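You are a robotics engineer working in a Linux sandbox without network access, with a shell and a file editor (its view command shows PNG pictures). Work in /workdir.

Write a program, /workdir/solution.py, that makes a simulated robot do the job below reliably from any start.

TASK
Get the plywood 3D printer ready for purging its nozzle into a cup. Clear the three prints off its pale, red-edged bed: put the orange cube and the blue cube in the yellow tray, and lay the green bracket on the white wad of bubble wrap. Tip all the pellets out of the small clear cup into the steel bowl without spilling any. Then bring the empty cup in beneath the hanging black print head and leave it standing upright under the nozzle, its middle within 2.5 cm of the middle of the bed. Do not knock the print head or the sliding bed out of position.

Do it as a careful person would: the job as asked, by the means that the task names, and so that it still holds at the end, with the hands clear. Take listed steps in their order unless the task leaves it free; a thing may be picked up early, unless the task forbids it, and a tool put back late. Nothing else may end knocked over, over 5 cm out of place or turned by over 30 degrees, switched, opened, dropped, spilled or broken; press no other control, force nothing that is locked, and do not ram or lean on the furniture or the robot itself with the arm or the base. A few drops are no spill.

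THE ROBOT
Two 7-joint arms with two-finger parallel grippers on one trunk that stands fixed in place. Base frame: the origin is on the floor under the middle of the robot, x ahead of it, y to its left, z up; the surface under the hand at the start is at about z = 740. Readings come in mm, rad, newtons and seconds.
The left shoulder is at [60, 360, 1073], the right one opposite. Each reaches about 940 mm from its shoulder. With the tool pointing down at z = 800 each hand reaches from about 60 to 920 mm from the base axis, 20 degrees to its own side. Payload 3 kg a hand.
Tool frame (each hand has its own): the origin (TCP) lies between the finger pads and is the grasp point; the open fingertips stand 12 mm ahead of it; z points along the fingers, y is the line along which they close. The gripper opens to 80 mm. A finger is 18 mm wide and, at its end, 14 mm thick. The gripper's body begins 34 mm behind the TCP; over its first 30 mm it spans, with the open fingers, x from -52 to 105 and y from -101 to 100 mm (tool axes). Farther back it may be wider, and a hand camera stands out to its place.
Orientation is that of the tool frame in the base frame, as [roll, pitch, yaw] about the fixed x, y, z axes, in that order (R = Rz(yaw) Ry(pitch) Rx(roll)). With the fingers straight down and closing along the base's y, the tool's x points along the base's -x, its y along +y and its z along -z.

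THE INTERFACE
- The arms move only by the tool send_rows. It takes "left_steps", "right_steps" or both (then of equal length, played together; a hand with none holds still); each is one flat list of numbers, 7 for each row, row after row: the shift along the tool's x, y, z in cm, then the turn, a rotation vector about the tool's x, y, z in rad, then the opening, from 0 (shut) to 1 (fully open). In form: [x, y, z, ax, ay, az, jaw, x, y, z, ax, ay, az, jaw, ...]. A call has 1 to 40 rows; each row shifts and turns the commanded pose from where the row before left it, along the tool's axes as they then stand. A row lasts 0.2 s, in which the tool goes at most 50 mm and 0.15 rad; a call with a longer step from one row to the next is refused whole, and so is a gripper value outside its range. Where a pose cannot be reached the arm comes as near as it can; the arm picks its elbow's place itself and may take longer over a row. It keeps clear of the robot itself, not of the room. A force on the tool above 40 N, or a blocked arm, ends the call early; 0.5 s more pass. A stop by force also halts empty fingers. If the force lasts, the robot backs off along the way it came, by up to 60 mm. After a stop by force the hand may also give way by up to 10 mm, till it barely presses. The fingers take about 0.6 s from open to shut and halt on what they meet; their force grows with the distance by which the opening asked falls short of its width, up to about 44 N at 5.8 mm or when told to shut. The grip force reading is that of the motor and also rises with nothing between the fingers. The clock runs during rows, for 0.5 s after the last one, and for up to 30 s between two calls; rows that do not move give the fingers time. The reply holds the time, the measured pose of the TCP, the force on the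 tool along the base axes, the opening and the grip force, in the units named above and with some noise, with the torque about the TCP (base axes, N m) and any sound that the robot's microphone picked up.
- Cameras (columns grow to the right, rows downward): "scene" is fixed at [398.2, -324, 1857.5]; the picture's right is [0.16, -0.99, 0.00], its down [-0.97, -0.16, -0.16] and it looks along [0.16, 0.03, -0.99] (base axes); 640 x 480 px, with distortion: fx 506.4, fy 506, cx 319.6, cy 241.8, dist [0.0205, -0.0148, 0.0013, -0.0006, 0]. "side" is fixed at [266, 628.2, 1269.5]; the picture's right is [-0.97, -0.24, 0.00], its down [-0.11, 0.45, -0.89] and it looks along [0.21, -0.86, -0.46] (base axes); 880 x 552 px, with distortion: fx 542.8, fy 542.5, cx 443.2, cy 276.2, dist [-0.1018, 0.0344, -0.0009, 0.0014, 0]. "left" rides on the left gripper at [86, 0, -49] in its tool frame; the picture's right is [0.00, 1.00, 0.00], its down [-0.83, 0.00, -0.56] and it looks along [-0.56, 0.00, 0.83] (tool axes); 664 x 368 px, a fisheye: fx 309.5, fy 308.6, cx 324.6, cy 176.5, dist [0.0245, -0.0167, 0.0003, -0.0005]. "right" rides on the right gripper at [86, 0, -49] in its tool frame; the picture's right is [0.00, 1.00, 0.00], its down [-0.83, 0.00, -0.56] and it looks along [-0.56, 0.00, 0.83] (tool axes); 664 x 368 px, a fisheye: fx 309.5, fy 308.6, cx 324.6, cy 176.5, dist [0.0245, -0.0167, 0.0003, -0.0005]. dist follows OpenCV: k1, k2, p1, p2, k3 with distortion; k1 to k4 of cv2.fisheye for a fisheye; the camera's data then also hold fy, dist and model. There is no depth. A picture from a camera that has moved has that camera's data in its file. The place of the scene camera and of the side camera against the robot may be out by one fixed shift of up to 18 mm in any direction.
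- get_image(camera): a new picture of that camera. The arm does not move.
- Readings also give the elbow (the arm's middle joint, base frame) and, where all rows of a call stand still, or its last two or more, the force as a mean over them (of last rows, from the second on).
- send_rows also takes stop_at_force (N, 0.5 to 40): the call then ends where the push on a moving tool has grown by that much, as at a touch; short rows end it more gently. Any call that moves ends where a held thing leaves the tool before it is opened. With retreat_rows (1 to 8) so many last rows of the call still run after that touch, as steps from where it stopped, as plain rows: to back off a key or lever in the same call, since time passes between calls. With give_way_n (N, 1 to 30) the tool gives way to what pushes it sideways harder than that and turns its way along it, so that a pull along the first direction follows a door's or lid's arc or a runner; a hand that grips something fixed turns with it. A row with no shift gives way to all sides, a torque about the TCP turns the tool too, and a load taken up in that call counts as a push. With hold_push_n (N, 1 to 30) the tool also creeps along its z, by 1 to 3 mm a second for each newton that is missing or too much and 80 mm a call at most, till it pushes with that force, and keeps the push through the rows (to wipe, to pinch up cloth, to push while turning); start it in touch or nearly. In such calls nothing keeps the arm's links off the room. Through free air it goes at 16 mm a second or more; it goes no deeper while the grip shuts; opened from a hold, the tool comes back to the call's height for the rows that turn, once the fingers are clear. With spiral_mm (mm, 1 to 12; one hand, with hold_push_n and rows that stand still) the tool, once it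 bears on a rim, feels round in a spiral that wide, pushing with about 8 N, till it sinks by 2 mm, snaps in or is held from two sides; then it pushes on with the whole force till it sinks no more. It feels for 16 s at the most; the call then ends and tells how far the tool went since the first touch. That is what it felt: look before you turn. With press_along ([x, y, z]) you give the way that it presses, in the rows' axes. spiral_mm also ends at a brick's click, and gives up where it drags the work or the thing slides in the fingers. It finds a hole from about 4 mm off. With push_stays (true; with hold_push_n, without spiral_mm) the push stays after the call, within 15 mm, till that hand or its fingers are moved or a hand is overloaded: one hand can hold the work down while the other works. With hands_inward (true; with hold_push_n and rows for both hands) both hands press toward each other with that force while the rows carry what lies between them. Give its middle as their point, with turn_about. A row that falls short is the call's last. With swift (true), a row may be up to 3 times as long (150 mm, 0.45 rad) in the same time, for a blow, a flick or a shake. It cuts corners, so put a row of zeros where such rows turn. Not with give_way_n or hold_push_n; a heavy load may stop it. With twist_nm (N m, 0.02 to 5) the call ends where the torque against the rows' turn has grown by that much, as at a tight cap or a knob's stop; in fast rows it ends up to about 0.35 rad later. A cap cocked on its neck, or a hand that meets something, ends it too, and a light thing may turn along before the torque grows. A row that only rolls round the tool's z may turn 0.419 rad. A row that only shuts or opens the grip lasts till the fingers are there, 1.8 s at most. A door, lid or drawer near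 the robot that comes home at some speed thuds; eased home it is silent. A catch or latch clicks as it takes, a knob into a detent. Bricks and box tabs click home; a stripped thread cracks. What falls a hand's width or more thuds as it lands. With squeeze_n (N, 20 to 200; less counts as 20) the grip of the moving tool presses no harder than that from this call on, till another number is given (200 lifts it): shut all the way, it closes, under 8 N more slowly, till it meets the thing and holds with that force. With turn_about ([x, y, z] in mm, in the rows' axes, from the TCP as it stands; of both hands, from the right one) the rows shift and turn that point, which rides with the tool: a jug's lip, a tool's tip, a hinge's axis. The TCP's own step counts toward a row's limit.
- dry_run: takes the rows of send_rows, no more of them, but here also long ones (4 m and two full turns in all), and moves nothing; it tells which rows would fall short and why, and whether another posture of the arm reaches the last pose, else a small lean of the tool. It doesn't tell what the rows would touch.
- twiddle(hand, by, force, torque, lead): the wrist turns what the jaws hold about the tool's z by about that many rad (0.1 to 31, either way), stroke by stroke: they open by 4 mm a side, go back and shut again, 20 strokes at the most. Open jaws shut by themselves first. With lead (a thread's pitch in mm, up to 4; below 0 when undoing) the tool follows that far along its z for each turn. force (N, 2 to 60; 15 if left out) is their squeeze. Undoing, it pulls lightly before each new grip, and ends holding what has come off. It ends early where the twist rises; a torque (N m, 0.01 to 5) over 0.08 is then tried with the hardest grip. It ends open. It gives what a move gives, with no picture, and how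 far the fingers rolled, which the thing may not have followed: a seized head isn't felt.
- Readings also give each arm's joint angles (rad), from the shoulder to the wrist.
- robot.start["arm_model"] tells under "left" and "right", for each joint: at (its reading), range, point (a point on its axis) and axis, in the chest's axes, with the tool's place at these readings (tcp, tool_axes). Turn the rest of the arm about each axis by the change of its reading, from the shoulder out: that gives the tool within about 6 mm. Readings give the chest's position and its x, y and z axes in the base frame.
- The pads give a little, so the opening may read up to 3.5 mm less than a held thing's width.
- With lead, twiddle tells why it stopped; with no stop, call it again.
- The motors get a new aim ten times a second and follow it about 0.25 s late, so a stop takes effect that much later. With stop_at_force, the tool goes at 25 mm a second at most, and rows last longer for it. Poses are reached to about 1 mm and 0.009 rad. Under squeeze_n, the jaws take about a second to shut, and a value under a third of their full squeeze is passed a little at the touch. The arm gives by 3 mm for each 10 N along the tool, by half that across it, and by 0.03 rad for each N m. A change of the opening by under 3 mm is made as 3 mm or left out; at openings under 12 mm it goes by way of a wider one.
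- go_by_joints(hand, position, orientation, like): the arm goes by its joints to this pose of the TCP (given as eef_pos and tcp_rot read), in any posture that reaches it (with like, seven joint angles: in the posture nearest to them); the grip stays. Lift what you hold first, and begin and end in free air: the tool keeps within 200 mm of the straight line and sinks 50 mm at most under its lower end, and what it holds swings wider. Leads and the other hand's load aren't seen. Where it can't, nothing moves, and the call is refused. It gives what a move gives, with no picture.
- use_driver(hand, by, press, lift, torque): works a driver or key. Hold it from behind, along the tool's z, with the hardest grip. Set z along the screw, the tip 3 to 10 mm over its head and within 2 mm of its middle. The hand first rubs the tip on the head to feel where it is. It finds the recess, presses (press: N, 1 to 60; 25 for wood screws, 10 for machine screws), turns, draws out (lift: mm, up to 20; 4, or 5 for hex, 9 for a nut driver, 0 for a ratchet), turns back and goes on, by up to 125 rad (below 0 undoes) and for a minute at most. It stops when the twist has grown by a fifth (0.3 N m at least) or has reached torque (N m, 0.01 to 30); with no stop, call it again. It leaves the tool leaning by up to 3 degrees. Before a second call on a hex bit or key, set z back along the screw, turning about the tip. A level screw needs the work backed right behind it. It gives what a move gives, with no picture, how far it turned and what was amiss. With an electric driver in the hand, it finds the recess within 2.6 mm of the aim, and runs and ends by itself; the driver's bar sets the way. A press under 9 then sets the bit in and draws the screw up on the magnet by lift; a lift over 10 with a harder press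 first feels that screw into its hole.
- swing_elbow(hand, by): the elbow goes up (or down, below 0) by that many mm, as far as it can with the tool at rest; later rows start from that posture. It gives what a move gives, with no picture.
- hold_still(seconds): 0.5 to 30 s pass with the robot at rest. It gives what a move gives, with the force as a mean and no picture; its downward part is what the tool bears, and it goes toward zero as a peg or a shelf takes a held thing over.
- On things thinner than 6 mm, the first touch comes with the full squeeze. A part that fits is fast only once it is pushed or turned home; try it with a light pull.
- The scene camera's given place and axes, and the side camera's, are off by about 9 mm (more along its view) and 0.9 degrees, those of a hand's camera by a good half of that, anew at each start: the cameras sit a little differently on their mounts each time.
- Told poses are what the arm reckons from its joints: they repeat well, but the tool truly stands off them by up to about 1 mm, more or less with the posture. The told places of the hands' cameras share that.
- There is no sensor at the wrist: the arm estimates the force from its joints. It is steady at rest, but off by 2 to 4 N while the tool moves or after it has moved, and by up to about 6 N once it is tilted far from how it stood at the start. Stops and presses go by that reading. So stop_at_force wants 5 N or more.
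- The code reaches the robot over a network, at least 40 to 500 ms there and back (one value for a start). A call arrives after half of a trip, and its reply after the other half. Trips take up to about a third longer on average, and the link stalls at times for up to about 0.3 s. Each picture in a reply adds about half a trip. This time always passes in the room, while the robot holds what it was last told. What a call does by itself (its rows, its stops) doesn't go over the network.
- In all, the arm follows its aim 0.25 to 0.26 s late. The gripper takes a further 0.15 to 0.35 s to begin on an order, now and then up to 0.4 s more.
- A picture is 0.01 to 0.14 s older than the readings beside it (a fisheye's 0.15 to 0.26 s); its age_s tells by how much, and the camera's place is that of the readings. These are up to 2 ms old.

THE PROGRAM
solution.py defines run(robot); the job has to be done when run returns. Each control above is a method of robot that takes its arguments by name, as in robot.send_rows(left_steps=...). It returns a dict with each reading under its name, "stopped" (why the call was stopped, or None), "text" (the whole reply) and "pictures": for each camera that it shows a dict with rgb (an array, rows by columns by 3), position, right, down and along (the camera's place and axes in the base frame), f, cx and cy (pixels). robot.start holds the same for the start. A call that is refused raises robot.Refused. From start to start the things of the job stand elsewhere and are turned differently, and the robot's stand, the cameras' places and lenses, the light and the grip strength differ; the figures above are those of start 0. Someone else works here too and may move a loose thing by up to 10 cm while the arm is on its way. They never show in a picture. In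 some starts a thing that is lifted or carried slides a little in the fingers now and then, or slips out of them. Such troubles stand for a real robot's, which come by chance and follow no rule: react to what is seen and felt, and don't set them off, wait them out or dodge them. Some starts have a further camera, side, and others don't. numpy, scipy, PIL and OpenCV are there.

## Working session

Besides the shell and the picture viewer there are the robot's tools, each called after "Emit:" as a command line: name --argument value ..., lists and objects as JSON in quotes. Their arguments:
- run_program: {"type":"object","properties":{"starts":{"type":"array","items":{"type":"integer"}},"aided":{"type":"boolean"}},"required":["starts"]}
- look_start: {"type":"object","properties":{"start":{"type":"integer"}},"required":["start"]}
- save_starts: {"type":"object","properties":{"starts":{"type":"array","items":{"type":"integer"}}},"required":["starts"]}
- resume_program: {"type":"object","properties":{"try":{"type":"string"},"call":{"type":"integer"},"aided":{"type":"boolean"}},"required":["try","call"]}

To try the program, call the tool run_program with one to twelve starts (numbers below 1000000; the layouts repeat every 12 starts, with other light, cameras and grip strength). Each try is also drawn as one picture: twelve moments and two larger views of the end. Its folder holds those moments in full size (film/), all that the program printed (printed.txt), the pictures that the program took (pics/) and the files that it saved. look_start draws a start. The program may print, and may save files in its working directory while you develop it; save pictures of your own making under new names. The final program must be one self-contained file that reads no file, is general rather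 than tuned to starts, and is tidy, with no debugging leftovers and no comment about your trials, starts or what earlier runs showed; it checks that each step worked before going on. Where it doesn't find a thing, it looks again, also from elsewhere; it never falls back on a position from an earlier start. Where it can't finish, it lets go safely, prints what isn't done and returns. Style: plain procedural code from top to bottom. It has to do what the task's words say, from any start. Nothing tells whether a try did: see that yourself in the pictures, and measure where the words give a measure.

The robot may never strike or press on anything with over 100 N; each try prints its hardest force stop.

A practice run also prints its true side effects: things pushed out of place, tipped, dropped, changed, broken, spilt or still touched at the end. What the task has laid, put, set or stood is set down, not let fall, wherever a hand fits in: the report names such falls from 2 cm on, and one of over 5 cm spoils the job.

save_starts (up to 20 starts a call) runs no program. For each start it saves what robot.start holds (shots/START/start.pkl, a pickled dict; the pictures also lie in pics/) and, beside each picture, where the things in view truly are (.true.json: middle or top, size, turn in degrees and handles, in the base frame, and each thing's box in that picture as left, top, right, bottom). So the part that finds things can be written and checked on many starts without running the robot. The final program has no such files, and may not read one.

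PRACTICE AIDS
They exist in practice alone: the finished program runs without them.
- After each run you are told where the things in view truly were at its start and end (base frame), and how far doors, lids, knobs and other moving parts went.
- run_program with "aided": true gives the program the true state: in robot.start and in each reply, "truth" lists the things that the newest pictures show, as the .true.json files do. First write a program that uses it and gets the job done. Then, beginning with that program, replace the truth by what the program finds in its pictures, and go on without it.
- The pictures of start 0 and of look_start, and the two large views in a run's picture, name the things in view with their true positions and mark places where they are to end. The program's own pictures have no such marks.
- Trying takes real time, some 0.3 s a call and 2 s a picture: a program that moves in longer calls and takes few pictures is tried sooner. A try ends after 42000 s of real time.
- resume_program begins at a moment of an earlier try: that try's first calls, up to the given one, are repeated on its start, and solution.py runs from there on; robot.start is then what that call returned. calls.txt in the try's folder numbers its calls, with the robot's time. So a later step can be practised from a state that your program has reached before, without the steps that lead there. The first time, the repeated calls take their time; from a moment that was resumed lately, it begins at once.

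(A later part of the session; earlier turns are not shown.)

```bash
cd /workdir; ls; cat build.py; wc -l src/*
```

```text
arm.py
build.py
c1.py
core.py
data.py
e2.py
ed.py
g1.py
geo.py
kin.py
mock.py
mont.py
ov.py
pics
refine.py
runs
shots
solution.py
src
start0
t1.py
t2.py
t3.py
t4.py
t5.py
tmp
tr.py
v1.py
v2.py
v3.py
v4.py
v5.py
v6.py
v7.py
w1.py
z1.py
z2.py
z3.py
import sys
parts=['a_head','b_motion','c_vision','d_job']
txt='\n\n'.join(open(f'src/{p}.py').read() for p in parts if open(f'src/{p}.py').read())
open('core.py','w').write(txt)
if len(sys.argv)>1:
    open('solution.py','w').write(txt+''.join('\n\n'+open(f'src/dev_{p}.py').read() for p in sys.argv[1:] if p!='final'))
   96 src/a_head.py
  309 src/b_motion.py
  257 src/c_vision.py
  317 src/d_job.py
   14 src/dev_aided.py
   86 src/dev_log.py
 1079 total
```

```bash
cd /workdir; cat src/a_head.py src/b_motion.py
```

```text
"""Clear the printer's bed, empty the pellet cup into the bowl and stand the cup under the nozzle.

The right arm does the work and finds the things with its hand camera; the left arm waits aside.
Lengths are in mm, joint angles in rad and all other angles in degrees.
A step that goes wrong raises RuntimeError, and is then tried again from a fresh look.
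"""
import cv2
import numpy as np
from scipy.optimize import least_squares
from scipy.spatial.transform import Rotation

TABLE, BED = 740.0, 812.0
TABLE_FRONT = -480.0
UP = np.array([0.0, 0.0, 1.0])
CAMERA = np.array([86.0, 0.0, -49.0])
PRINTS = {"orange cube": "tray", "blue cube": "tray", "bracket": "wad"}
SIZE = {"orange cube": (30, 30, 30), "blue cube": (30, 30, 30), "bracket": (30, 44, 40), "cup": (64, 64, 80),
        "bowl": (120, 120, 46), "tray": (200, 140, 30), "wad": (230, 130, 70)}
# What shows of each thing, as level sections: length, width, radius of the corners and height.
SECTIONS = {"orange cube": [(30, 30, 0, 0), (30, 30, 0, 30)], "blue cube": [(30, 30, 0, 0), (30, 30, 0, 30)],
            "cup": [(58, 58, 29, 0), (63.4, 63.4, 31.7, 80)], "bowl": [(120, 120, 60, 45), (120, 120, 60, 46)],
            "tray": [(196, 136, 10, 0), (201, 141, 12, 30)], "bed": [(270, 270, 0, -3), (270, 270, 0, 0)],
            "wad": [(176, 94, 41, 3), (229, 123, 57, 36), (176, 88, 40, 65)]}
BRACKET_SIDE = [(0, 0), (44, 0), (44, 40), (39.5, 40), (39.4, 35), (11, 4.6), (0, 4.5)]
FLOOR = {"tray": 3, "wad": 67}  # the height at which they carry a print
SYMMETRY = {"orange cube": 90, "blue cube": 90, "bracket": 360, "cup": 1, "bowl": 1, "tray": 180, "wad": 180}

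# What stands round the printer, measured from the middle of its bed: x, y and z from and to, and the turn.
SURROUNDINGS = [
    (-42, 4, -26, 26, 1096, 1172, 0),         # print head
    (-28, -14, -7, 7, 1074, 1100, 0),         # nozzle
    (2, 26, -200, 190, 1118, 1142, 0),        # gantry bar
    (35, 280, 145, 215, 740, 1280, 0),        # left side of the frame
    (35, 280, -215, -145, 740, 1280, 0),      # right side of the frame
    (15, 45, 185, 250, 740, 1450, 0),         # left rods
    (15, 45, -250, -185, 740, 1290, 0),       # right rods
    (2, 46, 208, 254, 740, 838, 0),           # left motor
    (2, 46, -254, -208, 740, 838, 0),         # right motor
    (42, 150, -215, 215, 1195, 1380, 0),      # top beam
    (90, 160, 60, 160, 960, 1110, 0),         # wires, lower part
    (30, 160, -30, 130, 1100, 1210, 0),       # wires, upper part
    (-158, -142, -170, 170, 740, 790, 0),     # front board
    (-268, -152, -206, -130, 740, 878, -20),  # ear muffs
    (-352, -266, -216, -130, 740, 764, 0),    # tape roll
    (-309, -239, 28, 158, 740, 825, 0),       # small carton
    (-90, 360, 308, 640, 740, 1250, 0),       # big carton and sleeping bag
    (-900, -350, -673, -73, 1138, 1174, -5),  # bike desk
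    (-685, -355, -530, -130, 980, 1140, -5),  # its console
    (-260, 300, -900, -305, 740, 1250, 0),    # enclosure
]

# The hand as balls in the tool frame: x, y, z, radius and the room to leave round it.
HAND = ([(0, y, -54, 22, 22) for y in np.linspace(-82, 82, 9)]
        + [(0, y, z, r, 25) for y in (-72, -36, 0, 36, 72) for z, r in ((-78, 31), (-105, 33))]
        + [(0, y, -130, 26, 25) for y in (-65, 65)]
        + [(0, 0, z, 48, 28) for z in (-120, -155, -190, -225)]
        + [(26 * np.cos(a), 26 * np.sin(a), -269, 22, 28) for a in np.arange(6) * np.pi / 3]
        + [(-41, y, z, 16, 18) for y in (-12, 12) for z in (-54, -70)]
        + [(95, 0, -61, 21, 22), (68, 0, -74, 12, 22), (45, 0, -82, 12, 22)])

RANDOM = np.random.default_rng(0)


def over(value, limit):
    """How far value lies above limit, or 0."""
    return np.maximum(value - limit, 0)


def wrap(angle, period):
    return (angle + period / 2) % period - period / 2


def attitude(heading, pitch=0.0, lean=0.0):
    """Tool axes, fingers down: the camera's side faces heading, and pitch raises that side."""
    angles = np.stack(np.broadcast_arrays(heading, np.negative(pitch), np.add(lean, 180.0)), -1)
    return Rotation.from_euler("ZYX", angles, degrees=True).as_matrix()


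def level(turn, x, y=0.0):
    """The horizontal vector (x, y), turned about the vertical."""
    c, s = np.cos(np.radians(turn)), np.sin(np.radians(turn))
    return np.stack(np.broadcast_arrays(c * x - s * y, s * x + c * y, 0.0), -1)


def evolve(score, pool, spread, rounds, brood=100, enough=-np.inf):
    """Improve the rows of pool by random steps; give the row that score finds cheapest, and its cost."""
    cost = score(pool)
    for _ in range(rounds):
        if cost.min() < enough:
            break
        best = np.argsort(cost)[:brood // 8]
        steps = RANDOM.normal(size=(brood, pool.shape[1])) * RANDOM.uniform(0.2, 1, (brood, 1)) ** 2
        young = pool[RANDOM.choice(best, brood)] + steps * spread
        cost = np.r_[cost[best], score(young)]
        pool = np.r_[pool[best], young]
    return pool[cost.argmin()], cost.min()
# ---------------------------------------------------------------- the arm and the room round it

def arm_model(start, hand):
    """Joint axes and tool of an arm in the base frame, and its links as balls (link, middle, radius, room)."""
    model, chest = start["arm_model"][hand], np.array(start["chest position"])
    point, axis = np.array(model["point"]) + chest, np.array(model["axis"], float)
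    axis /= np.linalg.norm(axis, axis=1, keepdims=True)
    fore = axis[4] * np.sign(axis[4] @ (point[4] - point[3]))
    balls = [(2, point[1] + (point[2] - point[1]) * part, 62, 55) for part in (0.65, 0.85)]
    balls += [(3, point[3] + axis[3] * side, 57, 60) for side in (-62, 0, 62)]
    balls += [(4, point[4] - fore * back, 60, 50) for back in (330, 280, 230)]
    balls += [(4, point[4] - fore * back + axis[5] * side, radius, 36) for back, side, radius in
              ((180, 35, 52), (135, 72, 40), (90, 88, 36), (50, 92, 38), (0, 82, 50), (0, 40, 54), (0, 0, 54))]
    link, middle, radius, room = map(np.array, zip(*balls))
    low, high = np.array(model["range"], float).T
    high[5] = min(high[5], 2.4)  # further than this the hand folds back against the forearm
    return dict(point=point, axis=axis, at=np.array(model["at"]), low=low, high=high,
                tcp=np.array(model["tcp"]) + chest, axes=Rotation.from_matrix(np.transpose(model["tool_axes"])).as_matrix(),
                link=link, middle=middle, radius=radius, room=room)


def forward(arm, q):
    """For rows of joint angles: the TCP, the tool's axes, and how each link is turned and shifted."""
    turn, shift, turns, shifts = np.eye(3), 0.0, [], []
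    for point, axis, angle in zip(arm["point"], arm["axis"], (q - arm["at"]).T[:, :, None, None]):
        cross = np.cross(np.eye(3), axis)
        step = np.eye(3) + np.sin(angle) * cross + (1 - np.cos(angle)) * (cross @ cross)
        shift = shift + (turn @ (point - step @ point)[..., None])[..., 0]
        turn = turn @ step
        turns.append(turn)
        shifts.append(shift)
    return turn @ arm["tcp"] + shift, turn @ arm["axes"], np.stack(turns, 1), np.stack(shifts, 1)


def jacobian(arm, q):
    """The TCP, the tool's axes, and their change with the joints (in m and rad)."""
    tcp, axes, turns, shifts = forward(arm, q)
    axis = np.einsum("nkij,kj->nki", turns, arm["axis"])
    point = np.einsum("nkij,kj->nki", turns, arm["point"]) + shifts
    return tcp, axes, np.concatenate([np.cross(axis, tcp[:, None] - point) / 1000, axis], 2)


def inverse(arm, q, tcp, axes, steps):
    """Joint angles near q that give these tool poses, and what was still amiss before the last step."""
    for _ in range(steps):
        tcp_now, axes_now, change = jacobian(arm, q)
        twist = Rotation.from_matrix(axes @ axes_now.transpose(0, 2, 1)).as_rotvec()
        miss = np.concatenate([(tcp - tcp_now) / 1000, twist], 1)
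        step = (change @ np.linalg.solve(change.transpose(0, 2, 1) @ change + 1e-5 * np.eye(6), miss[..., None]))[..., 0]
        q = np.clip(q + step / np.maximum(np.abs(step).max(1, keepdims=True) / 0.6, 1), arm["low"] + 0.08, arm["high"] - 0.08)
    return q, np.linalg.norm(miss, axis=1)


def strain(arm, q):
    """A cost for postures near a joint's limit or near a singularity."""
    change = jacobian(arm, q)[2]
    agility = np.sqrt(np.abs(np.linalg.eigvalsh(change.transpose(0, 2, 1) @ change)[:, 0]))
    spare = np.minimum(q - arm["low"], arm["high"] - q).min(1)
    return over(1, spare / 0.35) ** 2 + over(1, agility / 0.11) ** 2


def furniture(job):
    """The bed and what is round it as upright boxes: middle, size, turn, radius of the corners, and need for room."""
    middle, turn = job["bed"]["at"] * (1, 1, 0), job["bed"]["turn"]
    boxes = [(*middle[:2], BED - 36, 280, 280, 72, turn, 0, 0.35)]
    for x0, x1, y0, y1, z0, z1, own in SURROUNDINGS:
        at = middle + level(turn, (x0 + x1) / 2, (y0 + y1) / 2) + UP * (z0 + z1) / 2
        boxes.append((*at, x1 - x0, y1 - y0, z1 - z0, turn + own, 0, 1))
    return boxes


def obstacles(job, without=None):
    """All that the arm has to keep off, as such boxes."""
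    boxes = [(0, 0, TABLE - 200, 4000, 4000, 400, 0, 0, 0.35), (100, 480, 1400, 760, 380, 500, 0, 0, 1)]  # table, left arm
    for y in (-360, 360):  # the arms' pedestals and shoulders
        boxes += [(60, y, 880, 160, 160, 280, 0, 80, 0.6), (60, y, 1073, 220, 220, 120, 0, 110, 0.4)]
    boxes += furniture(job)
    for name, thing in job["things"].items():
        if name in (without, job["held"]):
            continue
        (length, width, height), own = thing["size"], thing["turn"]
        at = thing["at"] + UP * height / 2
        if name == "tray":
            for side in (-0.5, 0.5):
                boxes.append((*at + level(own, side * (length - 6)), 6, width, height, own, 0, 0.6))
                boxes.append((*at + level(own, 0, side * (width - 6)), length, 6, height, own, 0, 0.6))
        else:
            boxes.append((*at, length, width, height, own, width / 2 * {"cup": 1, "bowl": 1, "wad": 0.7}.get(name, 0), 0.6))
    return np.array(boxes, np.float32)


def gap(box, x, y, z):
    """The distance of points from a box; inside it is below 0."""
    c, s = np.cos(np.radians(box[6])), np.sin(np.radians(box[6]))
    x, y, z = x - box[0], y - box[1], np.abs(z - box[2]) - box[5] / 2
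    x, y = np.abs(c * x + s * y) - (box[3] / 2 - box[7]), np.abs(c * y - s * x) - (box[4] / 2 - box[7])
    flat = np.sqrt(over(x, 0) ** 2 + over(y, 0) ** 2) + np.minimum(np.maximum(x, y), 0) - box[7]
    return np.sqrt(over(flat, 0) ** 2 + over(z, 0) ** 2) + np.minimum(np.maximum(flat, z), 0)


def free_space(boxes, points, floor):
    """How far points are from everything that stands up above the height floor."""
    return np.min([gap(box, *points.T) for box in boxes if box[2] + box[5] / 2 > floor + 6], 0)


def finger_balls(opening):
    return [(0, side * (opening / 2 + out), z, radius, 11)
            for side in (-1, 1) for out, z, radius in ((7, 2, 11), (11, -12, 13), (14, -26, 14))]


def crowding(arm, q, boxes, opening, load=()):
    """For rows of joint angles, the least share of its wanted room that any part has; at 0 it touches."""
    hand = np.array(HAND + finger_balls(opening) + list(load))
    tcp, axes, turns, shifts = forward(arm, q)
    links = np.einsum("nkij,kj->nik", turns[:, arm["link"]], arm["middle"]) + shifts[:, arm["link"]].transpose(0, 2, 1)
    balls = np.concatenate([links, axes @ hand[:, :3].T + tcp[..., None]], 2)
    x, y, z = np.ascontiguousarray(balls.transpose(1, 0, 2), np.float32)
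    radius, room = np.float32([np.r_[arm["radius"], hand[:, 3]], np.r_[arm["room"], hand[:, 4]]])
    return (np.min([(gap(box, x, y, z) - radius) / box[8] for box in boxes], 0) / room).min(1)


def load_balls(job):
    """The held thing as balls in the tool frame."""
    if job["held"] is None:
        return []
    if job["held"] == "cup":
        return [(*job["foot"] + job["upward"] * height, radius, 18) for height, radius in ((18, 32), (40, 34), (62, 37))]
    size = job["things"][job["held"]]["size"]
    return [(*job["foot"] + job["upward"] * size[2] / 2, np.linalg.norm(size) / 2, 14)]


def choose_posture(job, poses, ranges, boxes, opening, load=(), tries=500):
    """Search the settings, within ranges, and the elbow for the roomiest way to take a row of tool poses.

    poses(*settings) gives the poses, as (TCP, axes), and a cost for the settings themselves.
    The best settings come back, with the joint angles for each pose.
    """
    arm, now = job["arm"], joints(job)
    low, high = np.array(ranges, float).T

    def solve(rows, steps):
        rows[:, 7:] = np.clip(rows[:, 7:], low, high)
        stops, cost = poses(*rows[:, 7:].T)
        chain, q, miss = [], rows[:, :7], 0.0
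        for tcp, axes in stops:
            q, left = inverse(arm, q, tcp, axes, 3 if chain else steps)
            chain.append(q)
            miss = np.maximum(miss, left)
        rows[:, :7] = chain[0]
        q = np.concatenate(chain)
        room = crowding(arm, q, boxes, opening, load).reshape(len(chain), -1).min(0) - 200 * over(miss, 0.002)
        cost = cost + 2 * over(1, room) ** 2 + 0.1 * over(1, room / 2) ** 2 + 10 * over(0.2, room)
        cost += strain(arm, q).reshape(len(chain), -1).max(0) + 0.004 * ((chain[-1] - now) ** 2 @ (1, 2, 1, 2, 1, 1, 0.2))
        return cost, room, q

    for count, rounds, twist in ((tries, 6, 0.6), (4 * tries, 20, 1.6)):
        settings = RANDOM.uniform(low, high, (count, len(low)))
        tcp, axes = poses(*settings.T)[0][0]
        bearing = np.arctan2(*(tcp - arm["point"][0]).T[1::-1])
        elbow, wrist, one = RANDOM.normal(0.2, 0.8, count), RANDOM.normal(0, twist, count), np.ones(count)
        roll = wrap(bearing - np.arctan2(-axes[:, 1, 0], -axes[:, 0, 0]) - wrist + 0.8, 2 * np.pi) - 0.8
        pool = np.c_[bearing + elbow, 0.3 + 0.4 * abs(elbow), -elbow, 2.1 * one, wrist, 0.7 * one, roll, settings]
        pool[:, :7] = inverse(arm, pool[:, :7], tcp, axes, 5)[0]
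        spread = np.r_[0.3 * np.ones(7), np.minimum((high - low) / 3, 25)]
        best, cost = evolve(lambda rows: solve(rows, 5)[0], pool, spread, rounds, brood=count // 5, enough=0.04)
        _, room, q = solve(best[None], 3)
        if cost < 0.6:
            break
    if room[0] < 0.1:
        raise RuntimeError("the arm has no room there")
    return best[7:], q


def plan_way(job, goal):
    """Joint angles to pass through, so that straight moves between them lead clear of everything to goal."""
    arm, start, boxes, load = job["arm"], joints(job), obstacles(job), load_balls(job)
    lever = np.array([0.5, 0.6, 0.4, 0.5, 0.25, 0.25, 0.1])

    def judge(vias, samples=30):
        count = len(vias)
        vias[:] = np.clip(vias.reshape(count, -1, 7), arm["low"] + 0.15, arm["high"] - 0.15).reshape(count, -1)
        knots = np.c_[np.tile(start, (count, 1)), vias, np.tile(goal, (count, 1))].reshape(count, -1, 7)
        legs = np.diff(knots, axis=1)
        length = np.linalg.norm(legs * lever, axis=2)[:, None] + 1e-6
        along = np.linspace(0, 1, samples)[1:-1, None] * length.sum(2, keepdims=True)
        q = np.concatenate([knots[:, 1:-1], start + np.clip((along - length.cumsum(2)) / length + 1, 0, 1) @ legs], 1)
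        room = crowding(arm, q.reshape(-1, 7), boxes, job["width"], load).reshape(count, -1)
        risk = carrying_risk(job, *forward(arm, q.reshape(-1, 7))[:2]).reshape(count, -1)
        cost = 3 * over(wanted, room.min(1)) ** 2 + (over(1, room / 2.5) ** 2).mean(1) + risk.mean(1) + 0.2 * risk.max(1)
        cost += 0.3 * strain(arm, knots.reshape(-1, 7)).reshape(count, -1)[:, 1:-1].sum(1)
        return cost + 0.25 * (length.sum((1, 2)) - np.linalg.norm((goal - start) * lever)), room.min(1), risk.max(1)

    def drawn_back(q, count):
        tcp, axes = forward(arm, q[None])[:2]
        open_air = job["bed"]["at"] + RANDOM.normal((-230, 160, 160), (50, 90, 60), (count, 3))
        upright = Rotation.from_rotvec(np.cross(axes[0, :, 2], -UP) * RANDOM.uniform(0, 1.2, (count, 1))).as_matrix()
        tcp = tcp + (open_air - tcp) * RANDOM.uniform(0, 1, (count, 3))
        return inverse(arm, q + (start + goal - 2 * q) * RANDOM.uniform(0, 0.3, (count, 1)), tcp, upright @ axes, 4)[0]

    wanted = min(crowding(arm, np.array([start, goal]), boxes, job["width"], load).min(), 1.3)
    vias = np.zeros(0)
    cost = judge(vias[None])[0][0]
    for number, rounds, content in ((1, 6, 0.12), (2, 12, 0.3), (3, 30, 0.8)):
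        if cost < content:
            break
        first, last = drawn_back(start, 60 * number), drawn_back(goal, 60 * number)
        between = (first + last) / 2
        pool = (np.r_[first, between, last], np.c_[first, last], np.c_[first, between, last])[number - 1]
        better, less = evolve(lambda rows: judge(rows)[0], pool, np.tile(0.1 / lever, number), rounds, 50, 0.12)
        if less < cost:
            vias, cost = better, less
    _, room, risk = judge(vias[None], 150)
    if room[0] < min(0.1, wanted - 0.1) or risk[0] > 5:
        raise RuntimeError("the arm finds no clear way")
    return [*vias.reshape(-1, 7), goal]


def carrying_risk(job, tcp, axes):
    """A cost for passing as low as loose things stand, and for a load that is high, aslant or over no safe ground."""
    risk = 0.5 * np.minimum(over(870, tcp[:, 2]) / 40, 1)
    if job["held"] is None:
        return risk
    risk += 0.3 * np.minimum(over(tcp[:, 2], 930) / 100, 2) ** 2
    risk += np.minimum(over(job["bed"]["at"][0] + TABLE_FRONT + 50, tcp[:, 0]) / 80, 1)
    if job["held"] == "cup":
        tilt = np.degrees(np.arccos(np.clip(axes[:, 2] @ job["upward"], -1, 1)))
        return risk + (over(tilt, 75 if job["poured"] else 50) / 6) ** 2
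    for name in {"cup", "bowl"} & set(job["things"]):
        risk += 0.5 * over(1, np.linalg.norm((tcp - job["things"][name]["at"])[:, :2], axis=1) / (SIZE[name][0] / 2 + 50))
    return risk


# ---------------------------------------------------------------- moving

def joints(job):
    return np.array(job["reply"]["right_joint angles"])


def tool(job):
    """The right hand's TCP and axes."""
    return np.array(job["reply"]["right_eef_pos"]), Rotation.from_euler("xyz", job["reply"]["right_tcp_rot"]).as_matrix()


def command(job, control, **arguments):
    """Make a move and keep its readings. Tell why it was stopped, if it was; raise if the load is gone."""
    try:
        job["reply"] = getattr(job["robot"], control)(**arguments)
    except job["robot"].Refused as refusal:
        raise RuntimeError(f"a move was refused ({refusal})")
    job["width"], stopped = job["reply"]["right_gripper_width"], job["reply"]["stopped"]
    if job["held"] and (job["width"] < 0.4 * job["held width"] or "left the tool" in str(stopped)):
        name, job["held"] = job["held"], None
        job["things"][name].update(at=np.r_[tool(job)[0][:2], TABLE], views=[])
        raise RuntimeError(f"the {name} slipped out of the fingers")
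    return stopped


def swing(job, goal):
    """Go straight by the joints, in moves so short that the tool shifts and tilts evenly and a load gathers no speed."""
    tcp, axes = forward(job["arm"], np.linspace(joints(job), goal, 9))[:2]
    course = np.c_[tcp, axes[:, 2]]
    uneven = (np.abs(course - np.linspace(course[0], course[-1], 9)) > (100, 100, 40, 0.05, 0.05, 0.05)).any()
    if uneven or job["held"] and np.linalg.norm(tcp[-1] - tcp[0]) > 140:
        swing(job, (joints(job) + goal) / 2)
        return swing(job, goal)
    stopped = command(job, "go_by_joints", hand="right", position=tcp[-1].tolist(),
                      orientation=Rotation.from_matrix(axes[-1]).as_euler("xyz").tolist(), like=goal.tolist())
    if stopped:
        raise RuntimeError(f"the arm was stopped ({stopped})")


def travel(job, goal):
    for q in plan_way(job, goal):
        swing(job, q)


def jaw(job):
    return 0.0 if job["held"] else job["opening"] / 80


def slide(job, target, step=15.0, **guard):
    """Shift the tool in a straight line. Tell why it was stopped, if it was."""
    tcp, axes = tool(job)
    rows = min(int(np.linalg.norm(target - tcp) / step) + 1, 40)
    row = [*((target - tcp) @ axes / rows / 10).tolist(), 0.0, 0.0, 0.0, jaw(job)]
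    return command(job, "send_rows", right_steps=row * rows, **guard)


def set_fingers(job, opening, **squeeze):
    job["opening"] = float(opening)
    if abs(job["width"] - opening) > 3:
        command(job, "send_rows", right_steps=[0.0, 0.0, 0.0, 0.0, 0.0, 0.0, jaw(job)] * 3, **squeeze)


def make_room(job):
    """Park the left arm at its own side, and bring the right hand out over the table."""
    left, at = arm_model(job["reply"], "left"), np.array(job["reply"]["left_eef_pos"])
    q = np.array([job["reply"]["left_joint angles"]])
    for target, heading in (((min(at[0], 400), at[1] + 30, max(at[2], 1080)), 180), ((340, 440, 1220), 120)):
        for part in np.linspace(0.1, 1, 10):
            q = inverse(left, q, at + (target - at) * part, attitude(180 + (heading - 180) * part), 3)[0]
        at = np.array(target, float)
        if command(job, "go_by_joints", hand="left", position=at.tolist(), like=q[0].tolist(),
                   orientation=Rotation.from_matrix(attitude(heading)).as_euler("xyz").tolist()):
            raise RuntimeError("the left arm was stopped on its way aside")
    tcp = tool(job)[0]
    inward = over(-300, tcp[1])
    slide(job, np.array([np.clip(tcp[0] + inward / 4, 410, max(tcp[0], 510)), tcp[1] + inward, tcp[2]]), 25)
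    swing(job, inverse(job["arm"], joints(job)[None], np.array([420, -260, 1120]), attitude(180), 8)[0][0])
```

```bash
cd /workdir; cat src/c_vision.py
```

```text
# ---------------------------------------------------------------- seeing

def solid_edges(rings):
    """Short pieces of the edges of a solid between level rings: middle, step, and the normals of the two faces there."""
    rings, pieces = np.array(rings, float), []
    around, upward = np.roll(rings, -1, 1) - rings, np.diff(rings, axis=0)
    wall, lid = np.cross(around[1:], upward), UP + 0 * rings[:1]
    edges = np.r_[np.stack([rings, around, np.r_[wall, lid], np.r_[-lid, wall]], 2),
                  np.stack([rings[:-1], upward, np.roll(wall, 1, 1), wall], 2)]
    for start, step, one, other in edges.reshape(-1, 4, 3):
        count = int(np.linalg.norm(step) / np.ptp(rings) ** 0.5) + 1
        pieces += [(start + step * (i + 0.5) / count, step / count, one, other) for i in range(count)]
    return np.float32(pieces)


def edges_of(name):
    """The edges of a thing that is given by its sections."""
    rings = []
    for length, width, radius, height in SECTIONS[name]:
        around = np.radians(np.arange(7.5, 360, 15 if radius else 90))
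        rings.append([((length / 2 - radius) * np.sign(x) + radius * x, (width / 2 - radius) * np.sign(y) + radius * y, height)
                      for x, y in zip(np.cos(around), np.sin(around))])
    edges = solid_edges(rings)
    if name == "cup":  # its rim shows all round
        edges[edges[:, 0, 2] == SIZE[name][2], 2:] = UP, -UP
    return edges


def shapes(name):
    """The ways in which a thing can lie, each as its size and its edges."""
    if name != "bracket":
        return [(SIZE[name], edges_of(name))]
    rings, ways = np.array([[(x, y, z) for x, y in BRACKET_SIDE] for z in (0, 30)]), []
    for angles in (90, 90, 0), (-90, 90, -90), (90, 0, 0), (0, 180, 0), (90, 90, 138):  # on its foot, back, sides and face
        turned = Rotation.from_euler("ZXZ", angles, degrees=True).as_matrix().T
        low, high = (rings @ turned).min((0, 1)), (rings @ turned).max((0, 1))
        edges = np.float32(solid_edges(rings) @ turned)
        edges[:, 0] -= low + (high - low) * (0.5, 0.5, 0)
        ways.append((tuple((high - low).round()), edges))
    return ways


def ramp(value, low, high):
    return np.float32(np.clip((value - low) / (high - low), 0, 1))


def take_picture(job):
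    """The hand camera's picture and data, with each thing's colour, the edges and what the hand leaves in sight."""
    command(job, "hold_still", seconds=0.5)
    view = dict(job["robot"].get_image(camera="right")["pictures"]["right"])
    view["rgb"] = cv2.GaussianBlur(np.float32(view["rgb"] / job["white"]), (0, 0), 0.7)
    red, green, blue = np.log(view["rgb"] + 5).transpose(2, 0, 1)
    red, blue, light = red - green, blue - green, view["rgb"][..., 2]
    grey = ramp(np.hypot(red, blue), 0.4, 0.2)
    view["colour"] = {"orange cube": ramp(red, 0.45, 0.65) * ramp(blue + 0.3 * red, 0.05, -0.1),
                      "blue cube": ramp(blue - 0.3 * abs(red), 0.1, 0.3), "bracket": ramp(np.maximum(red, blue), -0.08, -0.25),
                      "tray": ramp(blue + 1.7 * abs(red), -0.2, -0.45), "wad": cv2.blur(grey * ramp(light, 60, 100), (9, 9)),
                      "bed": grey * ramp(light, 40, 80), "bowl": grey, "cup": ramp(red - blue, 0.7, 0.35) * ramp(light, 25, 50)}

    slope = cv2.Sobel(view["rgb"], -1, 1, 0, scale=1 / 8) + 1j * cv2.Sobel(view["rgb"], -1, 0, 1, scale=1 / 8)
    doubled = (slope ** 2).mean(2)  # the same for a rising and a falling slope, and so for both sides of a line
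    around = 3 * cv2.GaussianBlur((abs(slope) ** 2).mean(2), (0, 0), 4) + 1
    view["edges"] = cv2.GaussianBlur(np.dstack([doubled.real, doubled.imag]), (0, 0), 1) / around[..., None]

    row, column = np.indices(light.shape)
    right, down = (column - view["cx"]) / view["f"], (row - view["cy"]) / view["fy"]
    angle, (eye, axes), (tcp, hand) = np.hypot(right, down), camera_pose(job, view), tool(job)
    rays = np.dstack([right * np.sinc(angle / np.pi), down * np.sinc(angle / np.pi), np.cos(angle)]) @ axes.T
    view["open"] = np.float32(angle * view["f"] < 0.49 * light.shape[1])
    for ball in finger_balls(job["width"]) + load_balls(job):
        middle = tcp + hand @ ball[:3] - eye
        view["open"][rays @ middle > np.sqrt(middle @ middle - ball[3] ** 2)] = 0
    view["open"] = cv2.erode(view["open"], np.ones((5, 5)), borderValue=0)
    return view


def camera_pose(job, view):
    """The camera's place and axes, put right by how it was found to sit on its mount."""
    axes = Rotation.from_matrix(np.transpose([view["right"], view["down"], view["along"]]))
    return view["position"] + axes.apply(job["mount"][:3]), (axes * Rotation.from_rotvec(job["mount"][3:], True)).as_matrix()


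def project(view, rays):
    """Where rays, in the camera's axes, meet the fisheye picture. A pixel is written as column + row * 1j."""
    across = rays[..., 0] + 1j * rays[..., 1]
    angle = np.arctan2(abs(across), rays[..., 2])
    spot = across / (abs(across) + 1e-6) * angle * np.polyval(np.float32([*view["dist"][::-1], 1]), np.minimum(angle, 1.2) ** 2)
    return view["cx"] + view["f"] * spot.real + 1j * (view["cy"] + view["fy"] * spot.imag)


def sample(image, pixels):
    return cv2.remap(image, np.float32(pixels.real), np.float32(pixels.imag), cv2.INTER_LINEAR)


def outline(job, view, edges, at, turn):
    """For rows of places of a solid: the pixels of its edges, their outward normals and their share of its outline."""
    eye, axes = camera_pose(job, view)
    turned = Rotation.from_euler("z", turn[:, None], degrees=True).as_matrix()
    rays, to_camera = edges[:, 0] + np.float32((at - eye)[:, None] @ turned), np.float32(turned.transpose(0, 2, 1) @ axes)
    one, other = np.einsum("nmi,mki->knm", rays, edges[:, 2:])
    pixels = project(view, rays @ to_camera)
    along = project(view, (rays + edges[:, 1] / 10) @ to_camera) - pixels + 1e-6
    share = abs(along) * (one * other < 0) + 1e-12
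    return pixels, 1j * along / abs(along) * np.sign(other), share / share.sum(1, keepdims=True)


def contrast(view, name, pixels, normals):
    """How much these pixels look like the border of a thing, up to about 1."""
    edge = sample(view["edges"], pixels)
    edge = edge[..., 0] * (normals ** 2).real + edge[..., 1] * (normals ** 2).imag
    if name == "cup":
        return np.tanh(2.5 * edge)
    colour, across = view["colour"][name], normals * (8 if name == "wad" else 2.5)
    step = sample(colour, pixels - across) - sample(colour, pixels + across)
    return step if name == "wad" else 0.7 * step + 0.35 * edge


def match(job, view, name, edges, at, turn):
    """How well a picture shows a thing at each of these places, and how much of its outline is in sight."""
    pixels, normals, share = outline(job, view, edges, at, turn)
    middle, colour = (pixels * share).sum(1, keepdims=True), view["colour"][name]
    inside, outside = (sample(colour, middle + (pixels - middle) * part) for part in (0.7, 1.25))
    fit = 0.75 * contrast(view, name, pixels, normals) + 0.25 * inside - 0.1 * outside
    share = share * sample(view["open"], pixels)
    return (share * fit).sum(1) / (share.sum(1) + 1e-6), share.sum(1)


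def best_match(job, views, name, edges, place, seeds):
    """Search from seeds for the place that matches the first view best; the other views may speak for it too.

    place(settings) gives places, turns and the doubt in each. The best place and turn come back, and their cost.
    """
    def cost(rows):
        at, turn, doubt = place(rows)
        fit, in_sight = np.stack([match(job, view, name, edges, at, turn) for view in views], 1)
        gain, far = (fit - 0.4) * np.sqrt(in_sight), np.linalg.norm([view["position"] - at for view in views], axis=2)
        return doubt - gain[0] - ramp(gain[0], 0, 0.05) * (over(gain, 0) * 0.5 * far[0] / far)[1:].sum(0)

    stride = 8 + edges[:, 0, 0].max() / 5
    best = evolve(cost, np.c_[seeds, np.zeros(len(seeds))], np.array([stride, stride, 40, 0.08]), 16, 160)[0]
    best, least = evolve(cost, best[None], np.array([1.5, 1.5, 4, 0.02]), 12, 40)
    return *place(best[None])[:2], least


def resting_height(job, name, x, y):
    """The height of what a thing would rest on at these places."""
    height = np.full(len(x), TABLE)
    supports = furniture(job)[:1] if name == "cup" else []
    if name in PRINTS:
        supports = [box for box in furniture(job) if box[2] + box[5] / 2 < BED + 20]
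        supports += [(*job["things"][other]["at"] + UP * FLOOR[other], *SIZE[other][:2], 0, job["things"][other]["turn"], 20)
                     for other in FLOOR if other in job["things"]]
    for box in supports:
        height = np.where(gap(box, x, y, box[2]) <= 0, np.maximum(height, box[2] + box[5] / 2), height)
    return height


def locate(job, view, name):
    """Where a thing is, with the best views that show it there; None if this view does not show it."""
    (eye, axes), last, boxes = camera_pose(job, view), job["things"].get(name), obstacles(job, name)
    views = [view] + (last["views"] if last else [])

    def place(rows):
        at = np.c_[rows[:, :2], resting_height(job, name, *rows[:, :2].T)]
        # From close by, a print's size in the picture tells whether it lies higher or lower than that.
        nearer = np.clip(rows[:, 3], -0.4, 0.4) * (name in PRINTS) * (np.linalg.norm(at - eye, axis=1) < 300)
        return at + (eye - at) * nearer[:, None], rows[:, 2], np.minimum(abs(nearer) * 10, 0.2)

    def possible(middles):
        sight = middles + (eye - middles) * np.linspace(0, 0.9, 12)[:, None, None] ** 2
        steep = np.linalg.norm(eye - middles, axis=1) < np.maximum(2.5 * (eye - middles)[:, 2], 200)
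        return steep & (free_space(boxes[boxes[:, 3:6].max(1) > 62], sight, TABLE).min(1) > -6)

    if known(job, name):
        seeds = last["at"] + RANDOM.uniform(-120, 120, (3000, 3))
    else:
        seeds = job["bed"]["at"] + level(job["bed"]["turn"], *RANDOM.uniform((TABLE_FRONT - 20, -300), (160, 700), (30000, 2)).T)
    seeds[:, 2] = resting_height(job, name, *seeds[:, :2].T) + SIZE[name][2] / 2
    seeds = seeds[sample(view["colour"][name] * view["open"], project(view, (seeds - eye) @ axes))[:, 0] > 0.5]
    seeds = seeds[possible(seeds)]
    if not len(seeds):
        return None
    seeds = RANDOM.normal(np.resize(seeds, (2500, 3)), (3, 3, 360))  # from here on, the third column is the turn
    if last:
        seeds = np.r_[seeds, RANDOM.normal([*last["at"][:2], last["turn"]], RANDOM.uniform(0, 1, (300, 1)) ** 2 * (15, 15, 40))]
    at, turn, _, size, edges = min(((*best_match(job, views, name, edges, place, seeds), size, edges) for size, edges in shapes(name)),
                                   key=lambda found: found[2] + 0.1 * (found[3] != SIZE[name]))
    fit, in_sight = np.hstack([match(job, one, name, edges, at, turn) for one in views])
    expected = last is not None and np.linalg.norm(at[0] - last["at"]) < 15
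    job["last fit"] = at[0], turn[0], size, fit, in_sight, expected  # DEV
    least_fit, least_sight = (0.45, 0.3) if expected else (0.65, 0.8)
    if fit[0] < least_fit or in_sight[0] < least_sight or not possible(at + UP * size[2] / 2)[0]:
        return None
    worth = fit * in_sight / [np.linalg.norm(one["position"] - at[0]) for one in views]
    return dict(at=at[0], turn=turn[0], size=size, views=[views[i] for i in np.argsort(-worth) if fit[i] >= 0.45][:3])


def look(job):
    """Bring the places of the things up to date from a picture; give the names of those that it shows."""
    job["view"], seen = take_picture(job), set()
    for name in ("tray", "wad", "bowl", "cup", *PRINTS):
        thing = name != job["held"] and locate(job, job["view"], name)
        if thing:
            job["things"][name] = thing
            seen.add(name)
    return seen


def flecks(job, middle, radius):
    """How strongly the newest picture is flecked with green and purple within a ball, as it is by pellets."""
    view, (eye, axes) = job["view"], camera_pose(job, job["view"])
    tint, points = np.log(view["rgb"] + 20) @ np.float32([-50, 100, -50]), RANDOM.uniform(-1, 1, (4000, 3))
    rays = middle + radius * points[np.linalg.norm(points, axis=1) < 1] - eye
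    flecked = abs(cv2.GaussianBlur(tint, (0, 0), 4) - cv2.GaussianBlur(tint, (0, 0), 10))
    return np.percentile(sample(flecked, project(view, rays @ axes)), 92)


def locate_bed(job):
    """Find the bed's pale square, and take its colour as white. Tell whether it is to be seen."""
    def place(rows):
        return np.c_[rows[:, :2], BED + 200 * np.clip(rows[:, 3], -0.1, 0.1)], wrap(rows[:, 2], 90), 0.0

    view, edges, seeds = take_picture(job), edges_of("bed"), RANDOM.uniform((450, -850, -20), (1050, 150, 20), (6000, 3))
    at, turn, _ = best_match(job, [view], "bed", edges, place, seeds)
    if min(match(job, view, "bed", edges, at, turn)) < 0.55:
        return False
    pixels = outline(job, view, edges * 0.8, at, turn)[0]
    white = job["white"] * np.median(sample(view["rgb"], pixels)[sample(view["open"], pixels) > 0], 0)
    job.update(bed=dict(at=np.r_[at[0, :2], BED], turn=turn[0]), white=white / white.mean())
    return True


def calibrate(job, views):
    """Fit the bed's place and the camera's seat on its mount to the bed's border in several views."""
    edges = edges_of("bed")

    def border(settings):
        job.update(mount=settings[:6], bed=dict(at=np.r_[settings[6:8], BED], turn=settings[8]))
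        return [outline(job, view, edges, job["bed"]["at"][None], settings[8:]) for view in views]

    def misses(settings):
        off = [((now[0][0] - mark) / normal).real[clear] for now, (mark, normal, clear) in zip(border(settings), marks)]
        return np.concatenate([*off, settings[:3] / 10, settings[3:6]])

    def slopes(settings):
        return np.transpose([(misses(settings + step) - misses(settings - step)) / 0.2 for step in 0.1 * np.eye(9)])

    settings = np.r_[job["mount"], job["bed"]["at"][:2], job["bed"]["turn"]]
    for reach in 24, 8, 3:
        marks, shifts = [], np.arange(-reach, reach, 0.2)
        for view, (pixels, normals, share) in zip(views, border(settings)):
            across = pixels + normals * shifts[:, None]
            fit = contrast(view, "bed", across, normals) * sample(view["open"], across)
            marks.append((pixels[0] + normals[0] * shifts[fit.argmax(0)], normals[0], (fit.max(0) > 0.7) & (share[0] > 1e-6)))
        settings = least_squares(misses, settings, slopes, loss="cauchy", f_scale=reach / 5).x
    if (abs(misses(settings)) < 1).sum() < 20 * len(views):
        raise RuntimeError("the views of the bed do not agree")
```

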